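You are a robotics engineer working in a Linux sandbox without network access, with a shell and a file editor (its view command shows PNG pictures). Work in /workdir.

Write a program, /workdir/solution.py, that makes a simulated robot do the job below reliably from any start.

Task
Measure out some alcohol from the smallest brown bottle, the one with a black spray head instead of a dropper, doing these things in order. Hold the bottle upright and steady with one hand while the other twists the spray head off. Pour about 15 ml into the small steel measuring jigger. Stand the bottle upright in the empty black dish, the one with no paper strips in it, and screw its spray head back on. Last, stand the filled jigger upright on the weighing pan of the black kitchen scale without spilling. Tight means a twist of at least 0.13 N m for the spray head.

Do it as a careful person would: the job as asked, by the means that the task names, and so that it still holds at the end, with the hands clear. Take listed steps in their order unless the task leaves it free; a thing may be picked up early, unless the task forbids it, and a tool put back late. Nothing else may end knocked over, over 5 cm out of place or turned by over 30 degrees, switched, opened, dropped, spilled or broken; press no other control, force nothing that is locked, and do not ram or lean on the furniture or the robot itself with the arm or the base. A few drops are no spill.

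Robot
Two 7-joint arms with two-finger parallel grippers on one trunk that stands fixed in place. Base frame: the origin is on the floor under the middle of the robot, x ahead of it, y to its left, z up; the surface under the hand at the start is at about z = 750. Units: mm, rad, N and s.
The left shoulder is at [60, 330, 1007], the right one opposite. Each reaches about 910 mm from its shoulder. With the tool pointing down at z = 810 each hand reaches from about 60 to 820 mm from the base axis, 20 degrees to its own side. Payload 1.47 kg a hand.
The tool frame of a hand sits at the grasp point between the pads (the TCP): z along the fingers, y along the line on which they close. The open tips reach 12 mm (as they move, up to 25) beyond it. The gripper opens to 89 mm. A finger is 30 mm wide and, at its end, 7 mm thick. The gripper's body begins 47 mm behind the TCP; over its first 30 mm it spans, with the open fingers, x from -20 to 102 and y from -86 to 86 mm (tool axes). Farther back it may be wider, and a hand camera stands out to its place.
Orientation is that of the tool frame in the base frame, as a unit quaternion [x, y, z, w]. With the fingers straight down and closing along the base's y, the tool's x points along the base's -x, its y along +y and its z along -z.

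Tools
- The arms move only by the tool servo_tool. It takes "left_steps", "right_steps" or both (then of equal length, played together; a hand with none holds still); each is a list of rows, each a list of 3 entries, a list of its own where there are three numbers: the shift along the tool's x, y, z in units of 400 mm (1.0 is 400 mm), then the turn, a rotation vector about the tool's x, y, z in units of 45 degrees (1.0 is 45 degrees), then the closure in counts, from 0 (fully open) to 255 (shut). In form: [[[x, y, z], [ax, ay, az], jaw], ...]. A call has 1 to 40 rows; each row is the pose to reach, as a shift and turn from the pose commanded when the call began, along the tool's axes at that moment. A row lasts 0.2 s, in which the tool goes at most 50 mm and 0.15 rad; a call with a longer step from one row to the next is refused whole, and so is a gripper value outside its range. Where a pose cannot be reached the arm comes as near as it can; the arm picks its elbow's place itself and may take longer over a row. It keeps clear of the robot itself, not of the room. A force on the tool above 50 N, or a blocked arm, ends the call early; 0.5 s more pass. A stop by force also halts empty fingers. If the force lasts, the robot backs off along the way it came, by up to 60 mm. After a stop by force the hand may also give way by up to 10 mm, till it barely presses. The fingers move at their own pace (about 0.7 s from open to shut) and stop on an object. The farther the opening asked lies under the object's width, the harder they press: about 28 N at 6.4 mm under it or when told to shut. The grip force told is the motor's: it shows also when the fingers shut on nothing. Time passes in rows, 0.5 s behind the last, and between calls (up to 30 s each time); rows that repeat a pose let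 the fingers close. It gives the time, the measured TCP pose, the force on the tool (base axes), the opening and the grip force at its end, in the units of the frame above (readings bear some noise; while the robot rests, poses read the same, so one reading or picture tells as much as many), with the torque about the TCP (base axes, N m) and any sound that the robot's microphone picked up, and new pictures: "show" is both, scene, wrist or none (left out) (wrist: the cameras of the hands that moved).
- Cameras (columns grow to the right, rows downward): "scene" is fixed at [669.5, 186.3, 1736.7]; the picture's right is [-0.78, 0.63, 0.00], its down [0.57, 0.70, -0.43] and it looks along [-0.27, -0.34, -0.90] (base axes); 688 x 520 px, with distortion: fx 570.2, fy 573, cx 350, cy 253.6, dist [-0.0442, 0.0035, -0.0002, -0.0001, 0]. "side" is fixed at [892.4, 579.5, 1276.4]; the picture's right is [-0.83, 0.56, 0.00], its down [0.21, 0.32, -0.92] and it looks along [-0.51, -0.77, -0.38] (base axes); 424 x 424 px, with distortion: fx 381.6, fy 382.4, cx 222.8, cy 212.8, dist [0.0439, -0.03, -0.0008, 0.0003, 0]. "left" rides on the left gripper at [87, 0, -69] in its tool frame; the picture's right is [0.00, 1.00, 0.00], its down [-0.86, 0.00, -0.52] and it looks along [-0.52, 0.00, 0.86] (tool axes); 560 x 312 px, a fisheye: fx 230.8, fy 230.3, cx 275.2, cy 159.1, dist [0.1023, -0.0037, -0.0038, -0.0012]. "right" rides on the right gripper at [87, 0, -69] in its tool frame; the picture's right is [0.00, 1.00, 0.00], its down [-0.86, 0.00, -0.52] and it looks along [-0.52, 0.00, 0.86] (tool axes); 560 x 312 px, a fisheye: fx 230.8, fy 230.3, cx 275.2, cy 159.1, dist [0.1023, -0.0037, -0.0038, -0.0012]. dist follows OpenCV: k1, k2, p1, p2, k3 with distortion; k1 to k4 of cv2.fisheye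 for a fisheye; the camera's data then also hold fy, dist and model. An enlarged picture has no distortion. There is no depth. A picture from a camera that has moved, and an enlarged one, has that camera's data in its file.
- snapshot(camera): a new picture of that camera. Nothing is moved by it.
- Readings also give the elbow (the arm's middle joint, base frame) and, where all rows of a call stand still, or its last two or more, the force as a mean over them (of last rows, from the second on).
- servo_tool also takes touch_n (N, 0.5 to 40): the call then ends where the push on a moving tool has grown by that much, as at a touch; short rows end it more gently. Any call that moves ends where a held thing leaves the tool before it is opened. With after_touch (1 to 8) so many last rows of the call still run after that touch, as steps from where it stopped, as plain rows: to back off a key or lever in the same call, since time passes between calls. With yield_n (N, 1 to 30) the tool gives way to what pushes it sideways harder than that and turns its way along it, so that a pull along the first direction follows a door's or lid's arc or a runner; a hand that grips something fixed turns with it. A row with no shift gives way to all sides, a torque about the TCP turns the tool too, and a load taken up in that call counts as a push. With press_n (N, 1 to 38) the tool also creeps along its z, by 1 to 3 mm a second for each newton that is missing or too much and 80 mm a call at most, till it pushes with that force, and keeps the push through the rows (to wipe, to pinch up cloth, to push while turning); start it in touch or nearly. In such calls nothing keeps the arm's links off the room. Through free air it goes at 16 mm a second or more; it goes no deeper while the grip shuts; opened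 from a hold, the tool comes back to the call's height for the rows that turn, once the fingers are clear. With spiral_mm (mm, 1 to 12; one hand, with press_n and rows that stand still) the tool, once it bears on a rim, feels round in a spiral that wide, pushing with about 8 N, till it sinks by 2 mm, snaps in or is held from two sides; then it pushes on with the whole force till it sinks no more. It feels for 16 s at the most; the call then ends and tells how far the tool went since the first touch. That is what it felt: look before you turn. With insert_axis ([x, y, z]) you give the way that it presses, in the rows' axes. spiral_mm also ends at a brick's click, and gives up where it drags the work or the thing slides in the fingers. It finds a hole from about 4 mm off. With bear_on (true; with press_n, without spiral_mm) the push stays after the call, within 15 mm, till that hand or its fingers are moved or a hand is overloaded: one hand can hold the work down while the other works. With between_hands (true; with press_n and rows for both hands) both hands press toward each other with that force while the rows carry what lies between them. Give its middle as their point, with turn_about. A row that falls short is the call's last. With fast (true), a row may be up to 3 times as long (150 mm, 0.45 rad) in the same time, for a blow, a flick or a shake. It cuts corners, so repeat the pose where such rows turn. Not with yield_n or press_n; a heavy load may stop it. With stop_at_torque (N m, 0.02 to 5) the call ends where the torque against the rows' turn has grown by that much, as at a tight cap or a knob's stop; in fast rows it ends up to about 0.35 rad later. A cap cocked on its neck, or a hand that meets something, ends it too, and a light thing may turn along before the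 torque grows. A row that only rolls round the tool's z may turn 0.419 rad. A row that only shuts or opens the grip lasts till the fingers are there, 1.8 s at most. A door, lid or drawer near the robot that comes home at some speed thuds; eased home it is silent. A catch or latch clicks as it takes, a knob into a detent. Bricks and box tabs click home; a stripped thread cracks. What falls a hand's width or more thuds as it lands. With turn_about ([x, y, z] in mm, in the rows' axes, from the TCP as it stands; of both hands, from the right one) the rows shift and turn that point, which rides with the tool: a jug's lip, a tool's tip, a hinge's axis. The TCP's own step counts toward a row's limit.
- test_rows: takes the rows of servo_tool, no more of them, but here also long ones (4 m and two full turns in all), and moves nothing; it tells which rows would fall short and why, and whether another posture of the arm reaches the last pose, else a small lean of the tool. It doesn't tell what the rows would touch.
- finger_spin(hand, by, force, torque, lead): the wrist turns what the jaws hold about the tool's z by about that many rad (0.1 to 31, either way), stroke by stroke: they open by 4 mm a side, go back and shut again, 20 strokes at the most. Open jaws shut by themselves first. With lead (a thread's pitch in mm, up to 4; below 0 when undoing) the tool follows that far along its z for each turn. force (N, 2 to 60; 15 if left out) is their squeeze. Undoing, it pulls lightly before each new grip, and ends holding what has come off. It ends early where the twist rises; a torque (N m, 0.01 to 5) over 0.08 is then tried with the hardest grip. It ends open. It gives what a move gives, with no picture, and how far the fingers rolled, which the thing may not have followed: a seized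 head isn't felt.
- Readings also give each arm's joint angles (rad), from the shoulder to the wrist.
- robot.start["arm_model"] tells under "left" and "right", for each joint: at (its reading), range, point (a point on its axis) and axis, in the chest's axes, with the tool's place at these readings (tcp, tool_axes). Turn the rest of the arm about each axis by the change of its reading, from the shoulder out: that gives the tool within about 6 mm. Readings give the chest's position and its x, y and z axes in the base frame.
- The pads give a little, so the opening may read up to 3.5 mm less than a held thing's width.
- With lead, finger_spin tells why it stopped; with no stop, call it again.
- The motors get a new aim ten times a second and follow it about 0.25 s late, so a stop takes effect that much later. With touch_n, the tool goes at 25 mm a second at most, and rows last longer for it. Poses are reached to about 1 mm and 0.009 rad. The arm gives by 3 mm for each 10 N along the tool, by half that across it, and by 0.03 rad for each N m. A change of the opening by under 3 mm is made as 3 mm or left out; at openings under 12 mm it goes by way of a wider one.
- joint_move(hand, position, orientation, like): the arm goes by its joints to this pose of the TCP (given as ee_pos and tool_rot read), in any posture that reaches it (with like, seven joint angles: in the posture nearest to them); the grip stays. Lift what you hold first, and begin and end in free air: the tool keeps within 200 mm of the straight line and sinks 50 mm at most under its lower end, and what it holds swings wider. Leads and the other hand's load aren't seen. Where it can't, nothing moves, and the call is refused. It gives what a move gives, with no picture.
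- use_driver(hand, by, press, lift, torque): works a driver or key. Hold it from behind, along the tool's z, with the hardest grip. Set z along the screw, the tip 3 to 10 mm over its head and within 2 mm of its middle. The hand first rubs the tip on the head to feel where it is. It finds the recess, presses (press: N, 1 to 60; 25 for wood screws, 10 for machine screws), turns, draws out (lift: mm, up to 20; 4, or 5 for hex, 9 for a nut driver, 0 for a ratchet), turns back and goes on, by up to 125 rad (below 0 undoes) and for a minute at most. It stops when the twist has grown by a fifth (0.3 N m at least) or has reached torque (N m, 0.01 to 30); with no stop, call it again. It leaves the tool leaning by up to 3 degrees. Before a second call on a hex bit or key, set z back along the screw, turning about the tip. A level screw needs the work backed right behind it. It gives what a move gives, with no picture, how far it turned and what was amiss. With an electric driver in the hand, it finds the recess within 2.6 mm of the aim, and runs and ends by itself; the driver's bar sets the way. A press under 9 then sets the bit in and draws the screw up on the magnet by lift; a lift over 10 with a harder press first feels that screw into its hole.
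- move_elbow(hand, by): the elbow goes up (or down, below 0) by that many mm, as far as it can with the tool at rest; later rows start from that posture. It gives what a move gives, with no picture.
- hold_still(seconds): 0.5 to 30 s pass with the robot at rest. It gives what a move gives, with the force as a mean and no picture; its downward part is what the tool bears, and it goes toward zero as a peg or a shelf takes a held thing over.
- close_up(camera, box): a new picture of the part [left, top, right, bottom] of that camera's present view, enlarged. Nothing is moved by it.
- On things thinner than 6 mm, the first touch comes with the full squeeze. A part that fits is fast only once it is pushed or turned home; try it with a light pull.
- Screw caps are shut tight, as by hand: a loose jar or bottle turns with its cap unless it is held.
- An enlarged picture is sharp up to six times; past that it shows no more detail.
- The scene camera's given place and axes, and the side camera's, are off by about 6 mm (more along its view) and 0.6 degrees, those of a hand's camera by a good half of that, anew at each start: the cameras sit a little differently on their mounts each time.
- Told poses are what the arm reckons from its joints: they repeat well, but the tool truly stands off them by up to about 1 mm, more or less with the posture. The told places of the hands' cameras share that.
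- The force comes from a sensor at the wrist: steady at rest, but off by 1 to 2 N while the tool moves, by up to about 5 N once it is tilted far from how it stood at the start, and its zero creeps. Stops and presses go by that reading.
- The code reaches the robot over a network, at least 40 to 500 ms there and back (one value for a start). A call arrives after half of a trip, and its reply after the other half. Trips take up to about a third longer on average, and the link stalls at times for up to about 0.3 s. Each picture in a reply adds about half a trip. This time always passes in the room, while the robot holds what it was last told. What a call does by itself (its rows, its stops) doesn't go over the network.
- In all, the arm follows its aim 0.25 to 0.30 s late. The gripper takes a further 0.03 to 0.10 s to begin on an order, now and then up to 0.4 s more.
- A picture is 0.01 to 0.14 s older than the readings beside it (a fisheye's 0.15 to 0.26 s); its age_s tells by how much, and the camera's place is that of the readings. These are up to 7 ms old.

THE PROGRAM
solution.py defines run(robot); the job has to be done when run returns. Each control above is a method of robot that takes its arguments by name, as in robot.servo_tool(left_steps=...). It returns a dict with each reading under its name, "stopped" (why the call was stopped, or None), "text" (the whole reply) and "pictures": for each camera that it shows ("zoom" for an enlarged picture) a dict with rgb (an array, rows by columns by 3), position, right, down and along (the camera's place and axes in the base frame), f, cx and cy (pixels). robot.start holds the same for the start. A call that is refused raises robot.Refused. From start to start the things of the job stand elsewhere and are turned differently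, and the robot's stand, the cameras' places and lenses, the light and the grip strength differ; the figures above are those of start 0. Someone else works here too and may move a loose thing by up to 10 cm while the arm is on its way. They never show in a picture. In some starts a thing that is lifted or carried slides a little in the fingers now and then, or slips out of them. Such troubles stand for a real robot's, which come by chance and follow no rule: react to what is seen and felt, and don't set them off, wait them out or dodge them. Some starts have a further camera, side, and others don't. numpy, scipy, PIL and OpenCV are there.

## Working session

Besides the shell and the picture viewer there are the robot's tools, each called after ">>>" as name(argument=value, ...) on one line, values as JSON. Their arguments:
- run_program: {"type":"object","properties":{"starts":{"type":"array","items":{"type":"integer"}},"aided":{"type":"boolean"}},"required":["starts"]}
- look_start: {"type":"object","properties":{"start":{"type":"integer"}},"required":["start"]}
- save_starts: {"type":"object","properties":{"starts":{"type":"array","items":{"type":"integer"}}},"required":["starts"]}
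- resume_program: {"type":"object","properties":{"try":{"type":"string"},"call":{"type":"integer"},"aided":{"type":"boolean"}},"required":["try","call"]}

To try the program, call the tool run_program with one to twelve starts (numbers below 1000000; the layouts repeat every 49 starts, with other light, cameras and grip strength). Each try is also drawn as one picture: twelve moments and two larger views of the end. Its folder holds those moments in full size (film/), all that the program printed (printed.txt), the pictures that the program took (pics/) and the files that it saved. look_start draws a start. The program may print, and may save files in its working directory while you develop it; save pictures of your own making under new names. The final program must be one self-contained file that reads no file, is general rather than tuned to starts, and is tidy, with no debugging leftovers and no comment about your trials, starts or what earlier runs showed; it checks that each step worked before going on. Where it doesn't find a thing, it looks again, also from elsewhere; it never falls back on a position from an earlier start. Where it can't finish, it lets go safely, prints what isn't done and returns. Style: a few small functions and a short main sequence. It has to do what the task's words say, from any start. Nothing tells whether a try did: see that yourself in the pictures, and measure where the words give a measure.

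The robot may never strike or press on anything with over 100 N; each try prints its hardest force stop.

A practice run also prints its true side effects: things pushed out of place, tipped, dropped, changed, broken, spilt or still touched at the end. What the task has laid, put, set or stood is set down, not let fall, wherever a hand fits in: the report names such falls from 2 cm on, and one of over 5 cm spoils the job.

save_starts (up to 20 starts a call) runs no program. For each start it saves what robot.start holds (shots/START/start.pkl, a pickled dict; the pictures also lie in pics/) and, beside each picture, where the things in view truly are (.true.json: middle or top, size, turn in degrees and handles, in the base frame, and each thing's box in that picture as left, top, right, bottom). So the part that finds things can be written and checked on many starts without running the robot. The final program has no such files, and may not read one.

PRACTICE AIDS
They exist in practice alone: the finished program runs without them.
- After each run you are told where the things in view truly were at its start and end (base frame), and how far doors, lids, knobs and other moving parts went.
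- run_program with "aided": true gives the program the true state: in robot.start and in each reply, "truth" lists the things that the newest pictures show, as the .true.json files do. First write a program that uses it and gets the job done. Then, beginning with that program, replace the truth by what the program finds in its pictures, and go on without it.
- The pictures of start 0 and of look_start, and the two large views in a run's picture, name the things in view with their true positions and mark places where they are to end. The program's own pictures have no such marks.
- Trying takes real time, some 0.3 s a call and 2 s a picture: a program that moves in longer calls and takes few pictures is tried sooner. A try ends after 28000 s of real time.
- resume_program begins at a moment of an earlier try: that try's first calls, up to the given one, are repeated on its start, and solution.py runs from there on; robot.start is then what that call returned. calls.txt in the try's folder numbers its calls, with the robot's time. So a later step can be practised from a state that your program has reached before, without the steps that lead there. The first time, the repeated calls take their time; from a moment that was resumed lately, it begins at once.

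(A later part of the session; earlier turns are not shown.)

```bash
cd /workdir; ls; cat build.sh; cat src/a_base.py; cat src/b_chain.py
```

```text
ana.py
body.py
build.sh
ev.py
exp.sh
lg.py
lib0.py
lib1.py
log.txt
mont.py
pics
runs
shots
solution.py
src
start0
t1.py
t2.py
t3.py
t4.py
t5.py
t6.py
t7.py
t8.py
v
vis.py
cd /workdir; cat src/[a-z]_*.py > solution.py
"""Measure 15 ml out of the spray bottle into the jigger, close the bottle in the empty dish, weigh the jigger.

Lengths are in mm and angles in degrees. A pose is (x, y, z, heading, pitch): the fingers point along the
heading, so many degrees below level, and close along a level line. A place is (x, y, z, yaw) of a thing's foot.
"""
import cv2
import numpy as np
from scipy import ndimage
from scipy.spatial.transform import Rotation

TABLE = 750.0
UP = np.array([0.0, 0.0, 1.0])
SIZE = {'bottle': (19, 110), 'jigger': (20, 85), 'dish': (52, 30), 'scale': (140, 18), 'fallen bottle': (70, 37)}
# pitch, height of the grasp, how far the thing's axis lies beyond the TCP, opening to come in with, width held
GRIP = {'bottle': (15, 40, 8, 62, 37.2), 'jigger': (30, 36, 5, 60, 30.4), 'head': (90, 93, 0, 36, 22.0),
        'fallen bottle': (50, 29, 0, 80, 37.2), 'bottle to raise': (105, 21, 8, 56, 37.2)}
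CARRY = 125     # lift that clears the other things
STROKE = 35     # the twisting hand turns this far either way before it would meet the holding hand's camera


class Failed(Exception):
    """A step did not work out."""


class Slipped(Failed):
    """What a hand held has slipped out of it."""


# ---------------------------------------------------------------- poses and paths

def pointing(heading, pitch):
    heading, pitch = np.broadcast_arrays(np.radians(heading), np.radians(pitch))
    return np.stack([np.cos(heading) * np.cos(pitch), np.sin(heading) * np.cos(pitch), -np.sin(pitch)], -1)


def frame(pose):
    heading, pitch = pose[..., 3], pose[..., 4]
    return np.stack([pointing(heading, pitch - 90), pointing(heading - 90, 0), pointing(heading, pitch)], -1)


def grasp(kind, foot, heading, up=0, back=0, tilt=0):
    """Pose of a hand that holds a thing whose foot is there, or that waits so far above and behind it."""
    pitch, height, depth = GRIP[kind][:3]
    tcp = (np.asarray(foot)[..., :3] + UP * up + height * pointing(heading, tilt - 90)
           - (depth + back) * pointing(heading, pitch + tilt))
    return np.stack(np.broadcast_arrays(*np.moveaxis(tcp, -1, 0), heading, pitch + tilt), -1)


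def approach(kind, foot, heading):
    """Key poses on the way to a thing: high up, where the camera sees all of it, and at it."""
    return [grasp(kind, foot, heading, 190, 60), grasp(kind, foot, heading, 30, 90), grasp(kind, foot, heading)]


def pouring(jigger, heading, tilt):
    """Pose that keeps the tilted bottle's lip over the jigger's middle and its body clear of the rim."""
    height = np.interp(tilt, [0, 45, 65, 75, 90, 110], [115, 62, 30, 21, 15, 10])
    lip = jigger[:3] + UP * (SIZE['jigger'][1] + height) + 2 * pointing(heading, 0)
    return grasp('bottle', lip - 80 * pointing(heading, tilt - 90) - 7 * pointing(heading, tilt), heading, tilt=tilt)


def trace(keys, step, turn):
    """Poses along straight legs between key poses, at most `step` and `turn` apart."""
    way = []
    for start, end in zip(keys, keys[1:]):
        leg = np.asarray(end) - start
        count = max(np.linalg.norm(leg[..., :3], axis=-1).max() / step,
                    np.linalg.norm(leg[..., 3:], axis=-1).max() / turn)
        way += [start + leg * part for part in np.linspace(0, 1, int(count) + 2)[1:]]
    return way


class Chain:
    """An arm's kinematics, to foresee whether the servo gets along a path."""

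    # balls (x, y, z, radius) that stand for the hand, in the tool frame
    HAND = np.array([[0, 36, 10, 8], [0, -36, 10, 8], [0, 38, -15, 9], [0, -38, -15, 9], [0, 48, -45, 18],
                     [0, -48, -45, 18], [0, 0, -85, 42], [-36, 0, -90, 22], [0, 0, -150, 42]])

    def __init__(self, start, side):
        model, chest = start['arm_model'][side], np.array(start['chest position'])
        self.zero, (self.low, self.high) = np.array(model['at']), np.array(model['range']).T
        self.points, self.axes = model['point'] + chest, np.array(model['axis'])
        self.tcp, self.tool = model['tcp'] + chest, np.array(model['tool_axes']).T
        self.cross = np.cross(np.eye(3), self.axes[:, None])
        self.columns = [(*(arm['point'][0] + chest)[:2], 80, 1080) for arm in start['arm_model'].values()]

    def forward(self, angles):
        """TCP, tool axes, joint places and joint axes for each row of joint angles."""
        turn = (angles - self.zero)[..., None, None]
        turns = np.eye(3) + np.sin(turn) * self.cross + (1 - np.cos(turn)) * (self.cross @ self.cross)
        rotation, shift, points, axes = np.tile(np.eye(3), (len(angles), 1, 1)), 0, [], []
        for joint in range(7):
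            points.append(rotation @ self.points[joint] + shift)
            axes.append(rotation @ self.axes[joint])
            rotation = rotation @ turns[:, joint]
            shift = points[-1] - rotation @ self.points[joint]
        return rotation @ self.tcp + shift, rotation @ self.tool, np.stack(points, 1), np.stack(axes, 1)

    def solve(self, poses, angles, rounds):
        """Least-motion steps of the joints toward the poses."""
        for _ in range(rounds):
            tcp, tool, points, axes = self.forward(angles)
            error = np.hstack([(poses[:, :3] - tcp) / 300, np.cross(tool, frame(poses), axis=1).sum(2) / 2])
            effect = np.concatenate([np.cross(axes, tcp[:, None] - points) / 300, axes], 2)
            normal = effect.transpose(0, 2, 1) @ effect + 1e-3 * np.eye(6)
            step = (effect @ np.linalg.solve(normal, error[..., None]))[..., 0]
            step /= np.maximum(1, np.abs(step).max(1, keepdims=True) / 0.4)
            angles = np.clip(angles + step, self.low, self.high)
        return angles

    def margins(self, poses, angles, obstacles):
        """Reserves (1 or more is ample, below 0 fails) in reach, joint range, height and clearance."""
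        tcp, tool, points, _ = self.forward(angles)
        miss = np.linalg.norm(tcp - poses[:, :3], axis=1) + 100 * np.abs(tool - frame(poses)).max((1, 2))
        balls = np.hstack([tcp[:, None] + self.HAND[:, :3] @ tool.transpose(0, 2, 1), points[:, 5:6]])
        x, y, radius, top = np.array([*obstacles, *self.columns]).T[..., None, None]
        beside, above = np.hypot(balls[..., 0] - x, balls[..., 1] - y) - radius, balls[..., 2] - top
        gaps = np.hypot(np.maximum(beside, 0), np.maximum(above, 0)).min(0) - [*self.HAND[:, 3], 60]
        return np.stack([2 - miss / 2, np.minimum(angles - self.low, self.high - angles).min(1) / 0.4 - 0.1,
                         (2.8 - angles[:, 3]) / 0.3, (points[:, 5, 2] - TABLE - 65) / 60,
                         (points[:, 3, 2] - TABLE - 130) / 80, gaps[:, :4].min(1) / 15, gaps[:, 4:].min(1) / 30], 1)

    def cost(self, keys, angles, obstacles):
        """How tight each path is for an arm that sets out in those postures; infinite where it fails."""
        alive, worst = np.arange(len(angles)), np.ones((len(angles), 7))
        for poses in [keys[0], *trace(keys, 50, 10)]:
            before, angles = angles, self.solve(poses[alive], angles, 2)
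            worst[alive] = np.minimum(worst[alive], self.margins(poses[alive], angles, obstacles))
            good = (worst[alive].min(1) > 0) & (np.abs(angles - before).max(1) < 0.5)
            alive, angles = alive[good], angles[good]
            if not len(alive):
                break
        cost = np.full(len(worst), np.inf)
        cost[alive] = ((1 - worst[alive]) ** 2).sum(1)
        return cost

    def postures(self, poses):
        """One posture, found from a random guess, for each pose."""
        return self.solve(poses, 0.8 * np.random.default_rng(0).uniform(self.low, self.high, (len(poses), 7)), 25)
```

```bash
cd /workdir; cat src/c_vision.py; cat src/d_arm.py
```

```text
# ---------------------------------------------------------------- seeing

class View:
    """A picture together with the camera that took it."""

    def __init__(self, picture, shift=0):
        self.picture, self.rgb = picture, picture['rgb'].astype(np.float32)
        self.eye = np.array(picture['position']) + shift
        self.axes = np.array([picture['right'], picture['down'], picture['along']])

    def project(self, points):
        lens = self.picture
        x, y, z = np.moveaxis((points - self.eye) @ self.axes.T, -1, 0)
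        off = np.hypot(x, y) + 1e-9
        angle = np.minimum(np.arctan2(off, z), 1.5)
        fisheye = lens.get('model') == 'fisheye'
        scale = (angle * np.polyval([*lens['dist'][::-1], 1], angle ** 2) if fisheye else np.tan(angle)) / off
        return lens['cy'] + lens.get('fy', lens['f']) * scale * y, lens['cx'] + lens['f'] * scale * x

    def sample(self, image, points):
        """The image's values where the points appear; NaN outside the picture."""
        return ndimage.map_coordinates(image, self.project(points), order=1, cval=np.nan)

    def contrast(self, points, normals, gap):
        """From -1 to 1: how much lighter it is `gap` mm along each normal than against it."""
        rays = points - self.eye
        far = np.linalg.norm(rays, axis=-1, keepdims=True)
        seen = (normals ** 2).sum(-1, keepdims=True) - ((normals * rays).sum(-1, keepdims=True) / far) ** 2
        across = gap * normals / np.sqrt(np.maximum(seen, 0.1))
        blur = max(0.5, 0.4 * gap * self.picture['f'] / np.median(far))
        tone = np.log(cv2.GaussianBlur(self.rgb.mean(2), (0, 0), blur) + 20)
        return np.tanh((self.sample(tone, points + across) - self.sample(tone, points - across)) / 0.6)


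def round_outline(walls, rims):
    """Outline of a round thing, as points and outward normals for given places and a given eye.

    Walls are (z, r, z, r, samples); rims are (z, r, from, to, samples), in degrees from the side facing the eye.
    """
    z, r, slope = np.vstack([np.linspace((z0, r0, (r1 - r0) / (z1 - z0)), (z1, r1, (r1 - r0) / (z1 - z0)), 2 * n + 1)[1::2]
                             for z0, r0, z1, r1, n in walls] + [np.zeros((0, 3))]).T
    rim_z, rim_r, rim_angle = np.vstack([np.linspace((h, size, a0), (h, size, a1), n)
                                         for h, size, a0, a1, n in rims] + [np.zeros((0, 3))]).T

    def outline(places, eye):
        x, y, height = (eye - places[:, :3]).T[..., None]
        graze = np.degrees(np.arccos(np.clip((r + slope * (height - z)) / np.hypot(x, y), -1, 1)))
        out = pointing(np.degrees(np.arctan2(y, x)) + np.hstack([graze, -graze, rim_angle + 0 * x]), 0)
        points = places[:, None, :3] + out * np.r_[r, r, rim_r][:, None] + UP * np.r_[z, z, rim_z][:, None]
        return points, out - UP * np.r_[slope, slope, 0 * rim_z][:, None]
    return outline


def fallen(outline, radius, middle):
    """Outline of a round thing on its side, its top toward the yaw; its place is `middle` mm along it."""
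    def on_side(places, eye):
        axes = frame(np.c_[places, np.zeros(len(places))])
        foot = places[:, None, :3] + UP * radius - middle * axes[:, None, :, 2]
        points, normals = outline(0 * places, ((eye - foot) @ axes)[:, 0])
        return foot + points @ axes.transpose(0, 2, 1), normals @ axes.transpose(0, 2, 1)
    return on_side


def scale_outline(places, eye):
    side, along = np.repeat([0, 90, 180, 270], 5), np.tile(np.linspace(-0.8, 0.8, 5), 4)[:, None]
    out, reach = pointing(places[:, 3:] + side, 0), np.where(side % 180, 85, 110)[:, None]
    points = places[:, None, :3] + out * reach + np.cross(UP, out) * along * (195 - reach)
    points[..., 2] += np.where(((eye - points) * out).sum(-1) > 0, 4, 18)
    return points, out


def finger_outline(tool):
    """Outline of the wide open fingertips of a hand with these axes."""
    edges = [((-14.3, 44.7, -24), (-14.3, 44.7, 6), (0, -1, 0)), ((-10, 44.3, 9.8), (12, 44.3, 9.8), (0, -1, 0)),
             ((15.7, 47, 9.3), (15.7, 50.5, 9.3), (0, 0, 1)), ((15.7, 51.2, -6), (15.7, 51.2, 8), (0, 1, 0))]
    finger = np.vstack([np.linspace((start, out), (end, out), 5) for start, end, out in edges])
    points, normals = (np.vstack([finger, finger * [1, -1, 1]]) @ tool.T).transpose(1, 0, 2)
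    return lambda places, eye: (places[:, None, :3] + points, normals)


OUTLINE = {
    'bottle': round_outline([(2, 18.5, 56, 18.5, 5), (68, 11, 82, 11, 2), (94, 6.7, 110, 6.7, 2)],
                            [(1, 18, -50, 50, 3), (110, 6.7, 150, 210, 2)]),
    'fallen bottle': fallen(round_outline([(2, 18.5, 56, 18.5, 5), (57, 17.5, 64, 12, 1), (68, 11, 82, 11, 2),
                                           (94, 6.7, 110, 6.7, 2), (0, 14, 0.5, 18, 1)], []), 18.3, 40),
    'jigger': round_outline([(0, 19.7, 32, 12.5, 1), (32, 12.5, 70, 17.6, 1)],
                            [(0, 19.7, -40, 40, 3), (85, 19.3, 0, 330, 12)]),
    'dish': round_outline([(5, 49, 30, 51.5, 1)], [(30, 51.5, 90, 270, 9), (2, 48, -50, 50, 5)]),
    'scale': scale_outline}
NECK = round_outline([], [(80, 9, 105, 255, 21)])
# a search step that can't miss the thing, and how far it is turned either way before it looks the same
SEARCH = {'bottle': (4, 0), 'fallen bottle': (6, 180), 'jigger': (4, 0), 'dish': (6, 0), 'scale': (12, 90)}


def grid(middle, reach, step):
    spans = [np.arange(-(size // step), size // step + 1) * step for size in reach]
    return middle + np.stack(np.meshgrid(*spans, indexing='ij'), -1)


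def match(outline, views, places, gap):
    """How well a dark thing with this outline, standing at each place, explains the pictures (1 at best)."""
    marks = [view.contrast(*outline(places, view.eye), gap) for view in views]
    return np.nansum(marks, (0, 2)) / np.maximum(np.isfinite(marks).sum((0, 2)), marks[0].shape[1])


def fit(outline, views, place, reach, steps):
    """Search round a place on ever finer grids; gives the best match and its place."""
    for step in steps:
        places = grid(place, reach, step).reshape(-1, len(place))
        scores = match(outline, views, places, max(0.8 * step, 0.5))
        place, reach = places[scores.argmax()], np.sign(reach) * 2 * step
    return scores.max(), place


def strips(views, dish):
    """The share of a dish's inside that is white in every view; a highlight shows in only some."""
    inside = grid(np.zeros(3), [42, 42, 0], 3).reshape(-1, 3)
    inside = dish[:3] + inside[np.linalg.norm(inside, axis=1) < 42] + 20 * UP
    greys = [view.sample(view.rgb.min(2), inside) for view in views]
    return min([np.mean(grey > 130) for grey in greys if np.isfinite(grey).all()], default=1)


def candidates(kind, views, middle, reach):
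    """The few places round about the middle where the pictures may well show the thing, the likeliest first."""
    step, turn = SEARCH[kind]
    places = grid(np.array([*middle[:3], 0]), [*reach, 0, turn], step)
    scores = np.array([match(OUTLINE[kind], views, row.reshape(-1, 4), 0.8 * step).reshape(row.shape[:-1])
                       for row in places])
    peaks = (scores == ndimage.maximum_filter(scores, 40 // step + 5)) & (scores > 0.3)
    best = np.argsort(-scores[peaks])[:4]
    note('rough', kind, *[(score, place[[0, 1, 3]]) for score, place in zip(scores[peaks][best], places[peaks][best])])
    return places[peaks][best]


def cup_radius(height):
    return 11.7 + (height - 30) * 7.5 / 55


def measure(view, jigger):
    """Millilitres in the jigger: its rim tells where it is, the far edge of the grey surface how full."""
    _, place = fit(round_outline([], [(85, 19.0, -130, 130, 24)]), [view], jigger[:3], [6, 6, 6], [1, 0.3])
    levels = np.arange(30, 75, 0.5)
    edges = [round_outline([], [(z, cup_radius(z), 125, 235, 23)])(place[None], view.eye) for z in levels]
    marks = -view.contrast(*np.concatenate(edges, 1), 0.5).mean(1)
    level = levels[marks.argmax()]
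    note('level', _, place, level, marks.max())
    floor, top = cup_radius(30), cup_radius(level)
    return np.pi / 3 * (level - 30) * (floor ** 2 + floor * top + top ** 2) / 1000


# ---------------------------------------------------------------- one arm

class Arm:
    def __init__(self, robot, side):
        self.robot, self.side, self.state, self.jaw = robot, side, robot.start, 0
        self.sign, self.chain = (1 if side == 'left' else -1), Chain(robot.start, side)
        self.first = View(robot.start['pictures'][side])
        self.mount = (self.first.eye - self.read('ee_pos')) @ self.tool(), self.first.axes @ self.tool()
        self.trust, self.mount_error = 0, np.zeros(3)
        self.calibrate(self.first.picture)

    def read(self, name):
        return np.array(self.state[f'{self.side}_{name}'])

    def tool(self):
        return Rotation.from_quat(self.read('tool_rot')).as_matrix()

    def pose(self, heading=0):
        """The present pose, its heading told as near as may be to the given one."""
        tool = self.tool()
        turned, pitch = np.degrees([np.arctan2(tool[0, 1], -tool[1, 1]), np.arctan2(-tool[2, 2], tool[2, 0])])
        return np.array([*self.read('ee_pos'), heading + (turned - heading + 180) % 360 - 180, pitch])

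    def bearing(self, place):
        x, y = place[:2] - self.chain.points[0, :2]
        return np.degrees(np.arctan2(y, x))

    def call(self, name, **arguments):
        self.state = getattr(self.robot, name)(**arguments)
        if 'left the tool' in (self.state['stopped'] or ''):
            raise Slipped(f'the {self.side} hand lost what it held')
        return self.state['stopped']

    def move(self, *keys, step=40, turn=8, **feel):
        """Servo through the poses. With a `feel` option, tells whether that stopped the move."""
        way = trace([self.pose(keys[0][3]), *keys], step, turn) + [np.asarray(keys[-1])]
        for part in np.array_split(way, 1 + len(way) // 30):
            tcp, tool = self.read('ee_pos'), self.tool()
            turns = Rotation.from_matrix(tool.T @ frame(part)).as_rotvec(degrees=True) / 45
            rows = [[a, b, self.jaw] for a, b in zip(((part[:, :3] - tcp) @ tool / 400).tolist(), turns.tolist())]
            if self.call('servo_tool', **{f'{self.side}_steps': rows}, **feel):
                break
        if feel:
            return bool(self.state['stopped'])
        if np.abs(self.pose(way[-1][3]) - way[-1]).max() > 6:
            raise Failed(f'the {self.side} hand could not go where it should')

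    def shift(self, offset, **options):
        return self.move(self.pose() + [*offset, 0, 0], **options)

    def stay(self, **feel):
        self.call('servo_tool', **{f'{self.side}_steps': [[[0, 0, 0], [0, 0, 0], self.jaw]] * 2}, **feel)

    def grip(self, opening):
        self.jaw = float(np.clip(255 * (1 - opening / 88.8), 0, 255))
        self.stay()

    def holds(self, kind):
        return abs(self.read('opening') - GRIP[kind][4]) < 3

    def plan(self, keys, obstacles=(), extra=0, free=True):
        """Cost, number and first posture of the best path; keys is a list of key poses, one row for each path.

        Unless `free`, the arm has to servo there from its present posture.
        """
        keys, now = np.array(keys), self.read('joint angles')
        if free:
            angles = self.chain.postures(keys[0])
        else:
            angles, keys = np.tile(now, (keys.shape[1], 1)), [np.array([self.pose(k[3]) for k in keys[0]]), *keys]
        costs = self.chain.cost(keys, angles, obstacles) + extra + 0.05 * np.linalg.norm(angles - now, axis=1)
        return costs.min(), costs.argmin(), angles[costs.argmin()]

    def enter(self, pose, angles):
        quaternion = Rotation.from_matrix(frame(pose)).as_quat()
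        self.call('joint_move', hand=self.side, position=pose[:3].tolist(), orientation=quaternion.tolist(),
                  like=angles.tolist())
        if np.abs(self.pose(pose[3]) - pose).max() > 6:
            raise Failed(f'the {self.side} arm could not take up its posture')

    def travel(self, *keys):
        """Go to the first pose, in a posture from which the servo gets on through the others."""
        cost, _, angles = self.plan(np.repeat(np.array(keys, float)[:, None], 150, 1))
        if np.isinf(cost):
            raise Failed(f'out of the {self.side} arm\'s reach')
        self.enter(np.array(keys[0], float), angles)

    def park(self):
        home = np.array([400, 520 * self.sign, 1100, -40 * self.sign, 65])
        if np.abs(self.pose() - home).max() > 6:
            self.travel(home)

    def calibrate(self, picture):
        """Find how the camera truly sits on the hand from where it sees the open fingertips."""
        tcp = self.read('ee_pos')
        score, seen = fit(finger_outline(self.tool()), [View(picture)], tcp, [12, 12, 12], [1.5, 0.6, 0.2])
        if score > self.trust:
            self.trust, self.mount_error = score, (tcp - seen) @ self.tool()

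    def look(self):
        picture = self.robot.snapshot(camera=self.side)['pictures'][self.side]
        if self.trust < 0.7 and self.jaw == 0:
            self.calibrate(picture)
        return View(picture, self.tool() @ self.mount_error)

    def zoom(self, point, radius):
        """Enlarged view of a ball round a point."""
        local = (point - self.read('ee_pos')) @ self.tool() - self.mount_error - self.mount[0]
        middle = np.array(self.first.project(self.first.eye + self.mount[1] @ local @ self.first.axes))
        half = int(np.clip(self.first.picture['f'] * radius / np.linalg.norm(local), 40, 150))
        row, column = np.clip(middle, half, np.array(self.first.rgb.shape[:2]) - half).astype(int).tolist()
        reply = self.robot.close_up(camera=self.side, box=[column - half, row - half, column + half, row + half])
        return View(reply['pictures']['zoom'], self.tool() @ self.mount_error)
```

```bash
cd /workdir; cat src/e_scene.py; cat src/f_job.py; cat src/z_dev.py
```

```text
# ---------------------------------------------------------------- the table and what stands on it

class Scene:
    CELL = 10
    CELLS = grid(np.array([600, 0, TABLE]), [400, 600, 0], CELL)[:, :, 0]
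    LOOKOUTS = [(450, 190, 1100, 0, 75), (540, 190, 1030, 0, 35), (640, 150, 990, -15, 30), (380, 300, 1050, -40, 55)]

    def __init__(self, robot):
        self.arms = [Arm(robot, 'left'), Arm(robot, 'right')]
        self.places, self.bare = {}, np.zeros(self.CELLS.shape[:2], bool)

    def other(self, arm):
        return self.arms[arm is self.arms[0]]

    def survey(self, kinds, arms):
        """Look over the table from one lookout after another till the things are found."""
        missing = list(kinds)
        for x, y, z, turn, pitch in self.LOOKOUTS:
            for arm in arms:
                arm.travel([x, y * arm.sign, z, turn * arm.sign, pitch])
            views = [arm.look() for arm in arms]
            self.bare |= np.any([self.bare_in(view) for view in views], 0)
            for kind in list(missing):
                places = candidates(kind, views, [600, 0, TABLE], [400, 550])
                if self.confirm(arms, kind, [p for p in places if kind != 'dish' or strips(views, p) < 0.03]):
                    missing.remove(kind)
            if not missing:
                break
        return missing

    def confirm(self, arms, kind, places):
        """Check the places, each in an enlarged picture, till one of them is the thing's."""
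        (step, turn), (radius, height) = SEARCH[kind], SIZE[kind]
        for place in places:
            arm = min(arms, key=lambda arm: distance(arm.pose(), place))
            view = arm.zoom(place[:3] + UP * height / 2, radius + 45)
            score, place = fit(OUTLINE[kind], [view], place, [3 * step, 3 * step, 0, min(turn, 2 * step)], [step / 2, step / 5])
            note('fine', kind, score, place, pictures=[view])
            if score > 0.37:
                self.places[kind] = place
                return True
        return False

    def sight(self, arm, kind, last):
        """Look for a thing round about where it was last; tells whether it is there."""
        view = arm.look()
        note('look', kind, pictures=[view])
        return self.confirm([arm], kind, candidates(kind, [view], last, [140, 140]))

    def bare_in(self, view):
        """Which cells show the table's own colour, taken to be the commonest one."""
        colour = np.log(np.dstack([view.sample(plane, self.CELLS) for plane in cv2.split(view.rgb)]) + 10)
        hue, light = colour - colour.mean(2, keepdims=True), colour.mean(2)
        lit = light > np.nanmedian(light) - 0.6
        return lit & (np.linalg.norm(hue - np.median(hue[lit], 0), axis=2) < 0.17)

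    def obstacles(self, but):
        """Upright cylinders (x, y, radius, top) for the known things but one."""
        found = []
        for kind, place in self.places.items():
            radius, height = SIZE[kind]
            if kind == 'scale':
                ahead, aside = pointing(place[3] + np.array([0, 90]), 0)[:, :2]
                found += [(*place[:2] + a * ahead + b * aside, 48, TABLE + height) for a in (-72, 0, 72) for b in (-47, 47)]
            elif kind != but:
                found.append((*place[:2], radius, place[2] + height))
        return found

    def clutter(self, place, headings):
        """The share of the table that is not bare under a hand that comes in along each heading."""
        back, aside = grid(np.array([-130, 0]), [120, 60], 20).reshape(-1, 2).T[..., None, None]
        under = place[:3] + back * pointing(headings, 0) + aside * pointing(headings + 90, 0)
        cells = np.moveaxis(under - self.CELLS[0, 0], -1, 0)[:2] / self.CELL
        return 1 - ndimage.map_coordinates(self.bare.astype(float), cells, order=0).mean(0)

    def stand(self, kind):
        """Where the foot of a thing goes that is stood in the dish or on the scale's pan."""
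        place = self.places[kind]
        return place + [0, 0, 5, 0] if kind == 'dish' else place + [*(15 * pointing(place[3], 0) + 18 * UP), 0]

    def free_spots(self, kind):
        """Roomy bare places for a thing, in easy reach of both hands; the best comes first."""
        room = self.CELL * ndimage.distance_transform_edt(ndimage.binary_closing(self.bare))
        for x, y, radius, _ in self.obstacles(kind):
            room = np.minimum(room, np.linalg.norm(self.CELLS[..., :2] - [x, y], axis=2) - radius - 25)
        merit = np.minimum(room, 85) - 0.15 * np.linalg.norm(self.CELLS[..., :2] - [500, -50], axis=2)
        for _ in range(6):
            spot = self.CELLS.reshape(-1, 3)[merit.argmax()]
            merit[np.linalg.norm(self.CELLS - spot, axis=2) < 60] = -np.inf
            yield np.r_[spot, 0]


def distance(place, other):
    return np.linalg.norm(place[:2] - other[:2])


# ---------------------------------------------------------------- the steps of the job

PROBES = [np.array([*(far * pointing(turn, 0)), 0]) for far, count in ((0, 1), (3.5, 6), (7, 9))
          for turn in np.arange(count) * 360 / count]


def headings(arm, place, spread, seed):
    """Trial headings about the line from the shoulder to a place, and a small cost for leaving that line."""
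    off = np.random.default_rng(seed).uniform(-spread, spread, 2000)
    return arm.bearing(place) + off, (off / 150) ** 2


def put_path(scene, arm, kind, place):
    """Trial paths that set a held thing down, and their costs."""
    heading, cost = headings(arm, place, 90, 1)
    high, near, there = approach(kind, place, heading)
    return [grasp(kind, place, heading, CARRY, 30), near, there, near, high], cost + scene.clutter(place, heading) / 2


def take(scene, kind, arms, onward, ignore=()):
    """Grasp a thing with the arm and heading that best suit the paths which onward(arm, headings) gives."""
    for _ in range(4):
        place, plans = scene.places[kind], []
        for arm in arms:
            heading, cost = headings(arm, place, 60, 2)
            keys, more = onward(arm, heading)
            keys = [*approach(kind, place, heading), grasp(kind, place, heading, CARRY), *keys]
            cost, best, angles = arm.plan(keys, scene.obstacles(kind, *ignore), cost + more + scene.clutter(place, heading))
            plans.append((cost, arm, heading[best], angles))
        note('take', kind, [(c, a.side, h) for c, a, h, _ in plans])
        cost, arm, heading, angles = min(plans, key=lambda plan: plan[0])
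        if np.isinf(cost):
            break
        high, near, _ = approach(kind, place, heading)
        scene.other(arm).park()
        arm.enter(high, angles)
        arm.move(near)
        moved = scene.sight(arm, kind)
        if moved < 20:
            arm.grip(GRIP[kind][3])
            arm.move(grasp(kind, scene.places[kind], heading, 20, 60), grasp(kind, scene.places[kind], heading), step=20)
            arm.grip(0)
            if arm.holds(kind):
                return arm
            arm.grip(90)
            arm.move(near)
        arm.move(high)
    raise Failed(f'could not take the {kind}')


def set_down(scene, arm, kind, onto):
    """Bring the held thing over the place it is to go, look at that place, and lower the thing till it stands."""
    for _ in range(3):
        place = scene.target(onto)
        keys, extra = put_path(scene, arm, kind, place)
        cost, best, _ = arm.plan([key[:200] for key in keys], scene.obstacles(kind, onto), extra[:200], free=False)
        heading = keys[0][best, 3]
        note('put', kind, place, cost, heading)
        if np.isinf(cost):
            raise Failed(f'no way to set the {kind} down')
        for key in keys[:2] if onto in SIZE else keys[:1]:
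            arm.move(key[best], step=25, turn=5)
        if onto not in SIZE or scene.sight(arm, onto) < 25:
            break
        arm.move(keys[0][best], step=25)
    place = scene.target(onto)
    arm.move(grasp(kind, place, heading, 55), grasp(kind, place, heading, 22), step=15)
    if not arm.move(grasp(kind, place, heading, -8), step=2, touch_n=3):
        raise Failed(f'the {kind} did not come to stand')
    scene.places[kind] = place


def let_go(scene, arm, kind):
    high, near, _ = approach(kind, scene.places[kind], arm.pose()[3])
    arm.grip(GRIP[kind][3])
    arm.move(near, step=20)
    arm.grip(90)
    if scene.places[kind][2] > TABLE + 10:
        note('final', measure(arm.zoom(scene.places[kind][:3] + UP * 75, 36), scene.places[kind]))
        arm.look()
    else:
        scene.sight(arm, kind)
    arm.move(high)


def carry(scene, kind, onto):
    for _ in range(4):
        arm = take(scene, kind, scene.arms, lambda arm, _: put_path(scene, arm, kind, scene.target(onto)))
        try:
            arm.shift(UP * CARRY, step=8)
            set_down(scene, arm, kind, onto)
            return let_go(scene, arm, kind)
        except Slipped:
            arm.grip(90)
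            scene.places[kind] = np.array([*arm.pose()[:2], TABLE, 0])
            arm.shift(UP * 40 - 90 * pointing(arm.pose()[3], 0))
            arm.move(approach(kind, scene.places[kind], arm.pose()[3])[0])


def twist_path(place, heading):
    return [grasp('head', place, heading + turn, up) for turn, up in ((0, 150), (STROKE, 0), (-STROKE, 0), (0, 150))]


def take_to_pour(scene):
    """Grasp the bottle with a hand that can pour it and bring it to the dish, while the other reaches its head."""
    jigger, dish, bottle = (scene.places[kind] for kind in ('jigger', 'dish', 'bottle'))

    def twists(arm, place):
        return np.isfinite(arm.plan(twist_path(place, headings(arm, place, 180, 3)[0][:200]))[0])

    def onward(arm, heading):
        keys, cost = put_path(scene, arm, 'bottle', scene.target('dish'))
        return [*(pouring(jigger, heading, tilt) for tilt in (0, 45, 75, 105, 75, 45, 0)), *keys], cost
    holders = [scene.other(arm) for arm in scene.arms if twists(arm, bottle) and twists(arm, dish)]
    return take(scene, 'bottle', holders, onward, ['dish', 'jigger'])


def unscrew(scene, holder):
    twister, heading, place = scene.other(holder), holder.pose()[3], scene.places['bottle']
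    twister.travel(*twist_path(place, heading))
    twister.grip(GRIP['head'][3])
    twister.move(grasp('head', place, heading - STROKE, 30), grasp('head', place, heading - STROKE), step=15)
    for stroke in range(12):
        twister.grip(0)
        if not twister.holds('head'):
            raise Failed('missed the spray head')
        twister.move(grasp('head', place, heading + STROKE, 0.7 * (stroke + 1)))
        if stroke >= 4 and not twister.shift(UP * 12, step=1.5, touch_n=3):
            break
        twister.grip(32)
        twister.move(grasp('head', place, heading - STROKE, 0.7 * (stroke + 1)))
    else:
        raise Failed('the spray head does not come off')
    twister.move(grasp('head', place, heading, 30), step=10)
    twister.move(grasp('head', place, heading, 150), step=10)
    find_neck(scene, holder)
    twister.park()


def pour(scene, holder):
    jigger, heading = scene.places['jigger'], holder.pose()[3]
    holder.shift(UP * CARRY, step=15)
    holder.move(pouring(jigger, heading, 0) + [0, 0, 10, 0, 0], step=25)
    holder.move(pouring(jigger, heading, 50) + [0, 0, 25, 0, 0], turn=5)
    scene.sight(holder, 'jigger')
    jigger = scene.places['jigger']
    for tilt in np.arange(59, 112, 1.5):
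        holder.move(pouring(jigger, heading, tilt), step=15, turn=2)
        volume = measure(holder.zoom(jigger[:3] + UP * 75, 36), jigger)
        note('pour', tilt, volume)
        if volume > 14:
            break
    holder.move(*(pouring(jigger, heading, back) for back in (tilt - 8, 60, 45)))
    holder.move(pouring(jigger, heading, 0))


def find_neck(scene, holder):
    place = scene.places['bottle']
    score, seen = fit(NECK, [holder.zoom(place[:3] + UP * 80, 25)], place, [10, 10, 0, 0], [1, 0.3])
    note('neck', 'bottle', score, seen, place)
    return seen if score > 0.4 else place


def thread_tube(twister, place, heading):
    """Lower the dip tube into the neck; it is bent, so its tip may have to be tried a little to the side."""
    for offset in PROBES:
        twister.move(grasp('head', place + offset, heading, 82), step=15)
        if not twister.move(grasp('head', place + offset, heading, 50), grasp('head', place, heading, 35),
                            grasp('head', place, heading, 22), step=3, touch_n=3):
            return
        twister.shift(UP * 12)
    raise Failed('the dip tube does not go into the bottle')


def seat_collar(twister, place, heading):
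    """Feel round the neck's rim till the collar sinks onto the thread."""
    for offset in PROBES[:7]:
        twister.move(grasp('head', place + offset, heading, 21), step=5)
        twister.move(grasp('head', place + offset, heading, -3), step=1.5, touch_n=3)
        rim = twister.pose()[2]
        if rim < grasp('head', place, heading, 5)[2]:
            return
        twister.stay(press_n=5, spiral_mm=3)
        if twister.pose()[2] < rim - 5:
            return
        twister.shift(UP * 8)
    raise Failed('the spray head does not sit on the neck')


def screw_on(scene, holder):
    twister, heading = scene.other(holder), holder.pose()[3]
    holder.grip(46)
    holder.grip(0)
    place = find_neck(scene, holder)
    twister.travel(*twist_path(place, heading))
    thread_tube(twister, place, heading)
    seat_collar(twister, place, heading + STROKE)
    place[:2], turned = twister.pose()[:2], 0
    scene.places['bottle'] = place
    for stroke in range(10):
        tight = twister.move(twister.pose(heading) + [0, 0, -0.5, -2 * STROKE, 0], turn=4, stop_at_torque=0.3)
        turned += heading + STROKE - twister.pose(heading)[3]
        twister.grip(32)
        if tight:
            break
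        twister.move(grasp('head', place, heading + STROKE, 1.5))
        twister.grip(0)
    note('turned', turned, tight)
    twister.grip(45)
    twister.shift(UP * 150)
    twister.grip(90)
    twister.park()


def run(robot):
    scene = Scene(robot)
    scene.survey()
    carry(scene, 'jigger', 'table')
    carry(scene, 'bottle', 'table')
    holder = take_to_pour(scene)
    unscrew(scene, holder)
    pour(scene, holder)
    set_down(scene, holder, 'bottle', 'dish')
    screw_on(scene, holder)
    let_go(scene, holder, 'bottle')
    carry(scene, 'jigger', 'scale')
    for arm in scene.arms:
        arm.park()




# ---------------------------------------------------------------- development only
np.set_printoptions(precision=1, suppress=True, linewidth=200)
LOG = open('log.txt', 'w', buffering=1)
TRUE = {}
SHORT = {'spray bottle': 'bottle', 'jigger': 'jigger', 'empty dish': 'dish', 'kitchen scale': 'scale', 'spray head': 'head'}


def tidy(x):
    if isinstance(x, (list, tuple)):
        return '(' + ' '.join(tidy(y) for y in x) + ')'
    return f'{x:.2f}' if isinstance(x, (float, np.floating)) else str(x)


def note(*words):
    kind = next((w for w in words if isinstance(w, str) and w in TRUE), None)
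    print('#', *map(tidy, words), *(['| true', TRUE[kind]] if kind else []), file=LOG)


class Spy:
    def __init__(self, robot):
        self.robot, self.start, self.Refused, self.count = robot, robot.start, robot.Refused, 0
        self.truth(robot.start)

    def truth(self, reply):
        out = ''
        for t in reply.get('truth', []):
            if t['name'] in SHORT:
                now = [int(v) for v in (*t['centre'][:2], t['foot_top_z'][0], t.get('tilt', 0), t.get('yaw', 0))]
                if TRUE.get(SHORT[t['name']]) != now:
                    out += f" {SHORT[t['name']]}{now}"
                TRUE[SHORT[t['name']]] = now
        return out

    def __getattr__(self, name):
        def call(**k):
            r = getattr(self.robot, name)(**k)
            self.count += 1
            side = k.get('hand') or k.get('camera') or ('left' if 'left_steps' in k else 'right')
            if name in ('snapshot', 'close_up'):
                print(self.count, r.get('t'), side[0], name[:5], self.truth(r), file=LOG)
            else:
                g = lambda key: np.array(r[f'{side}_{key}'])
                R = Rotation.from_quat(g('tool_rot')).as_matrix()
                angles = np.degrees([np.arctan2(R[0, 1], -R[1, 1]), np.arctan2(-R[2, 2], R[2, 0])])
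                odd = [key[:60] for key in r if key not in self.start and 'mean' not in key and 'allow' not in key and 'stopped in' not in key and key != 'truth']
                print(self.count, r['t'], side[0], name[:5], np.r_[g('ee_pos'), angles], 'F', g('ft_force'), 'Tz', g('wrist_torque')[2], 'w', g('opening'),
                      'q', g('joint angles'), (r['stopped'] or '')[:70], *odd, self.truth(r), file=LOG)
            return r
        return call


job = run


def run(robot):
    try:
        job(Spy(robot))
    except Failed as error:
        print('FAILED', error)
        note('FAILED', str(error))
```

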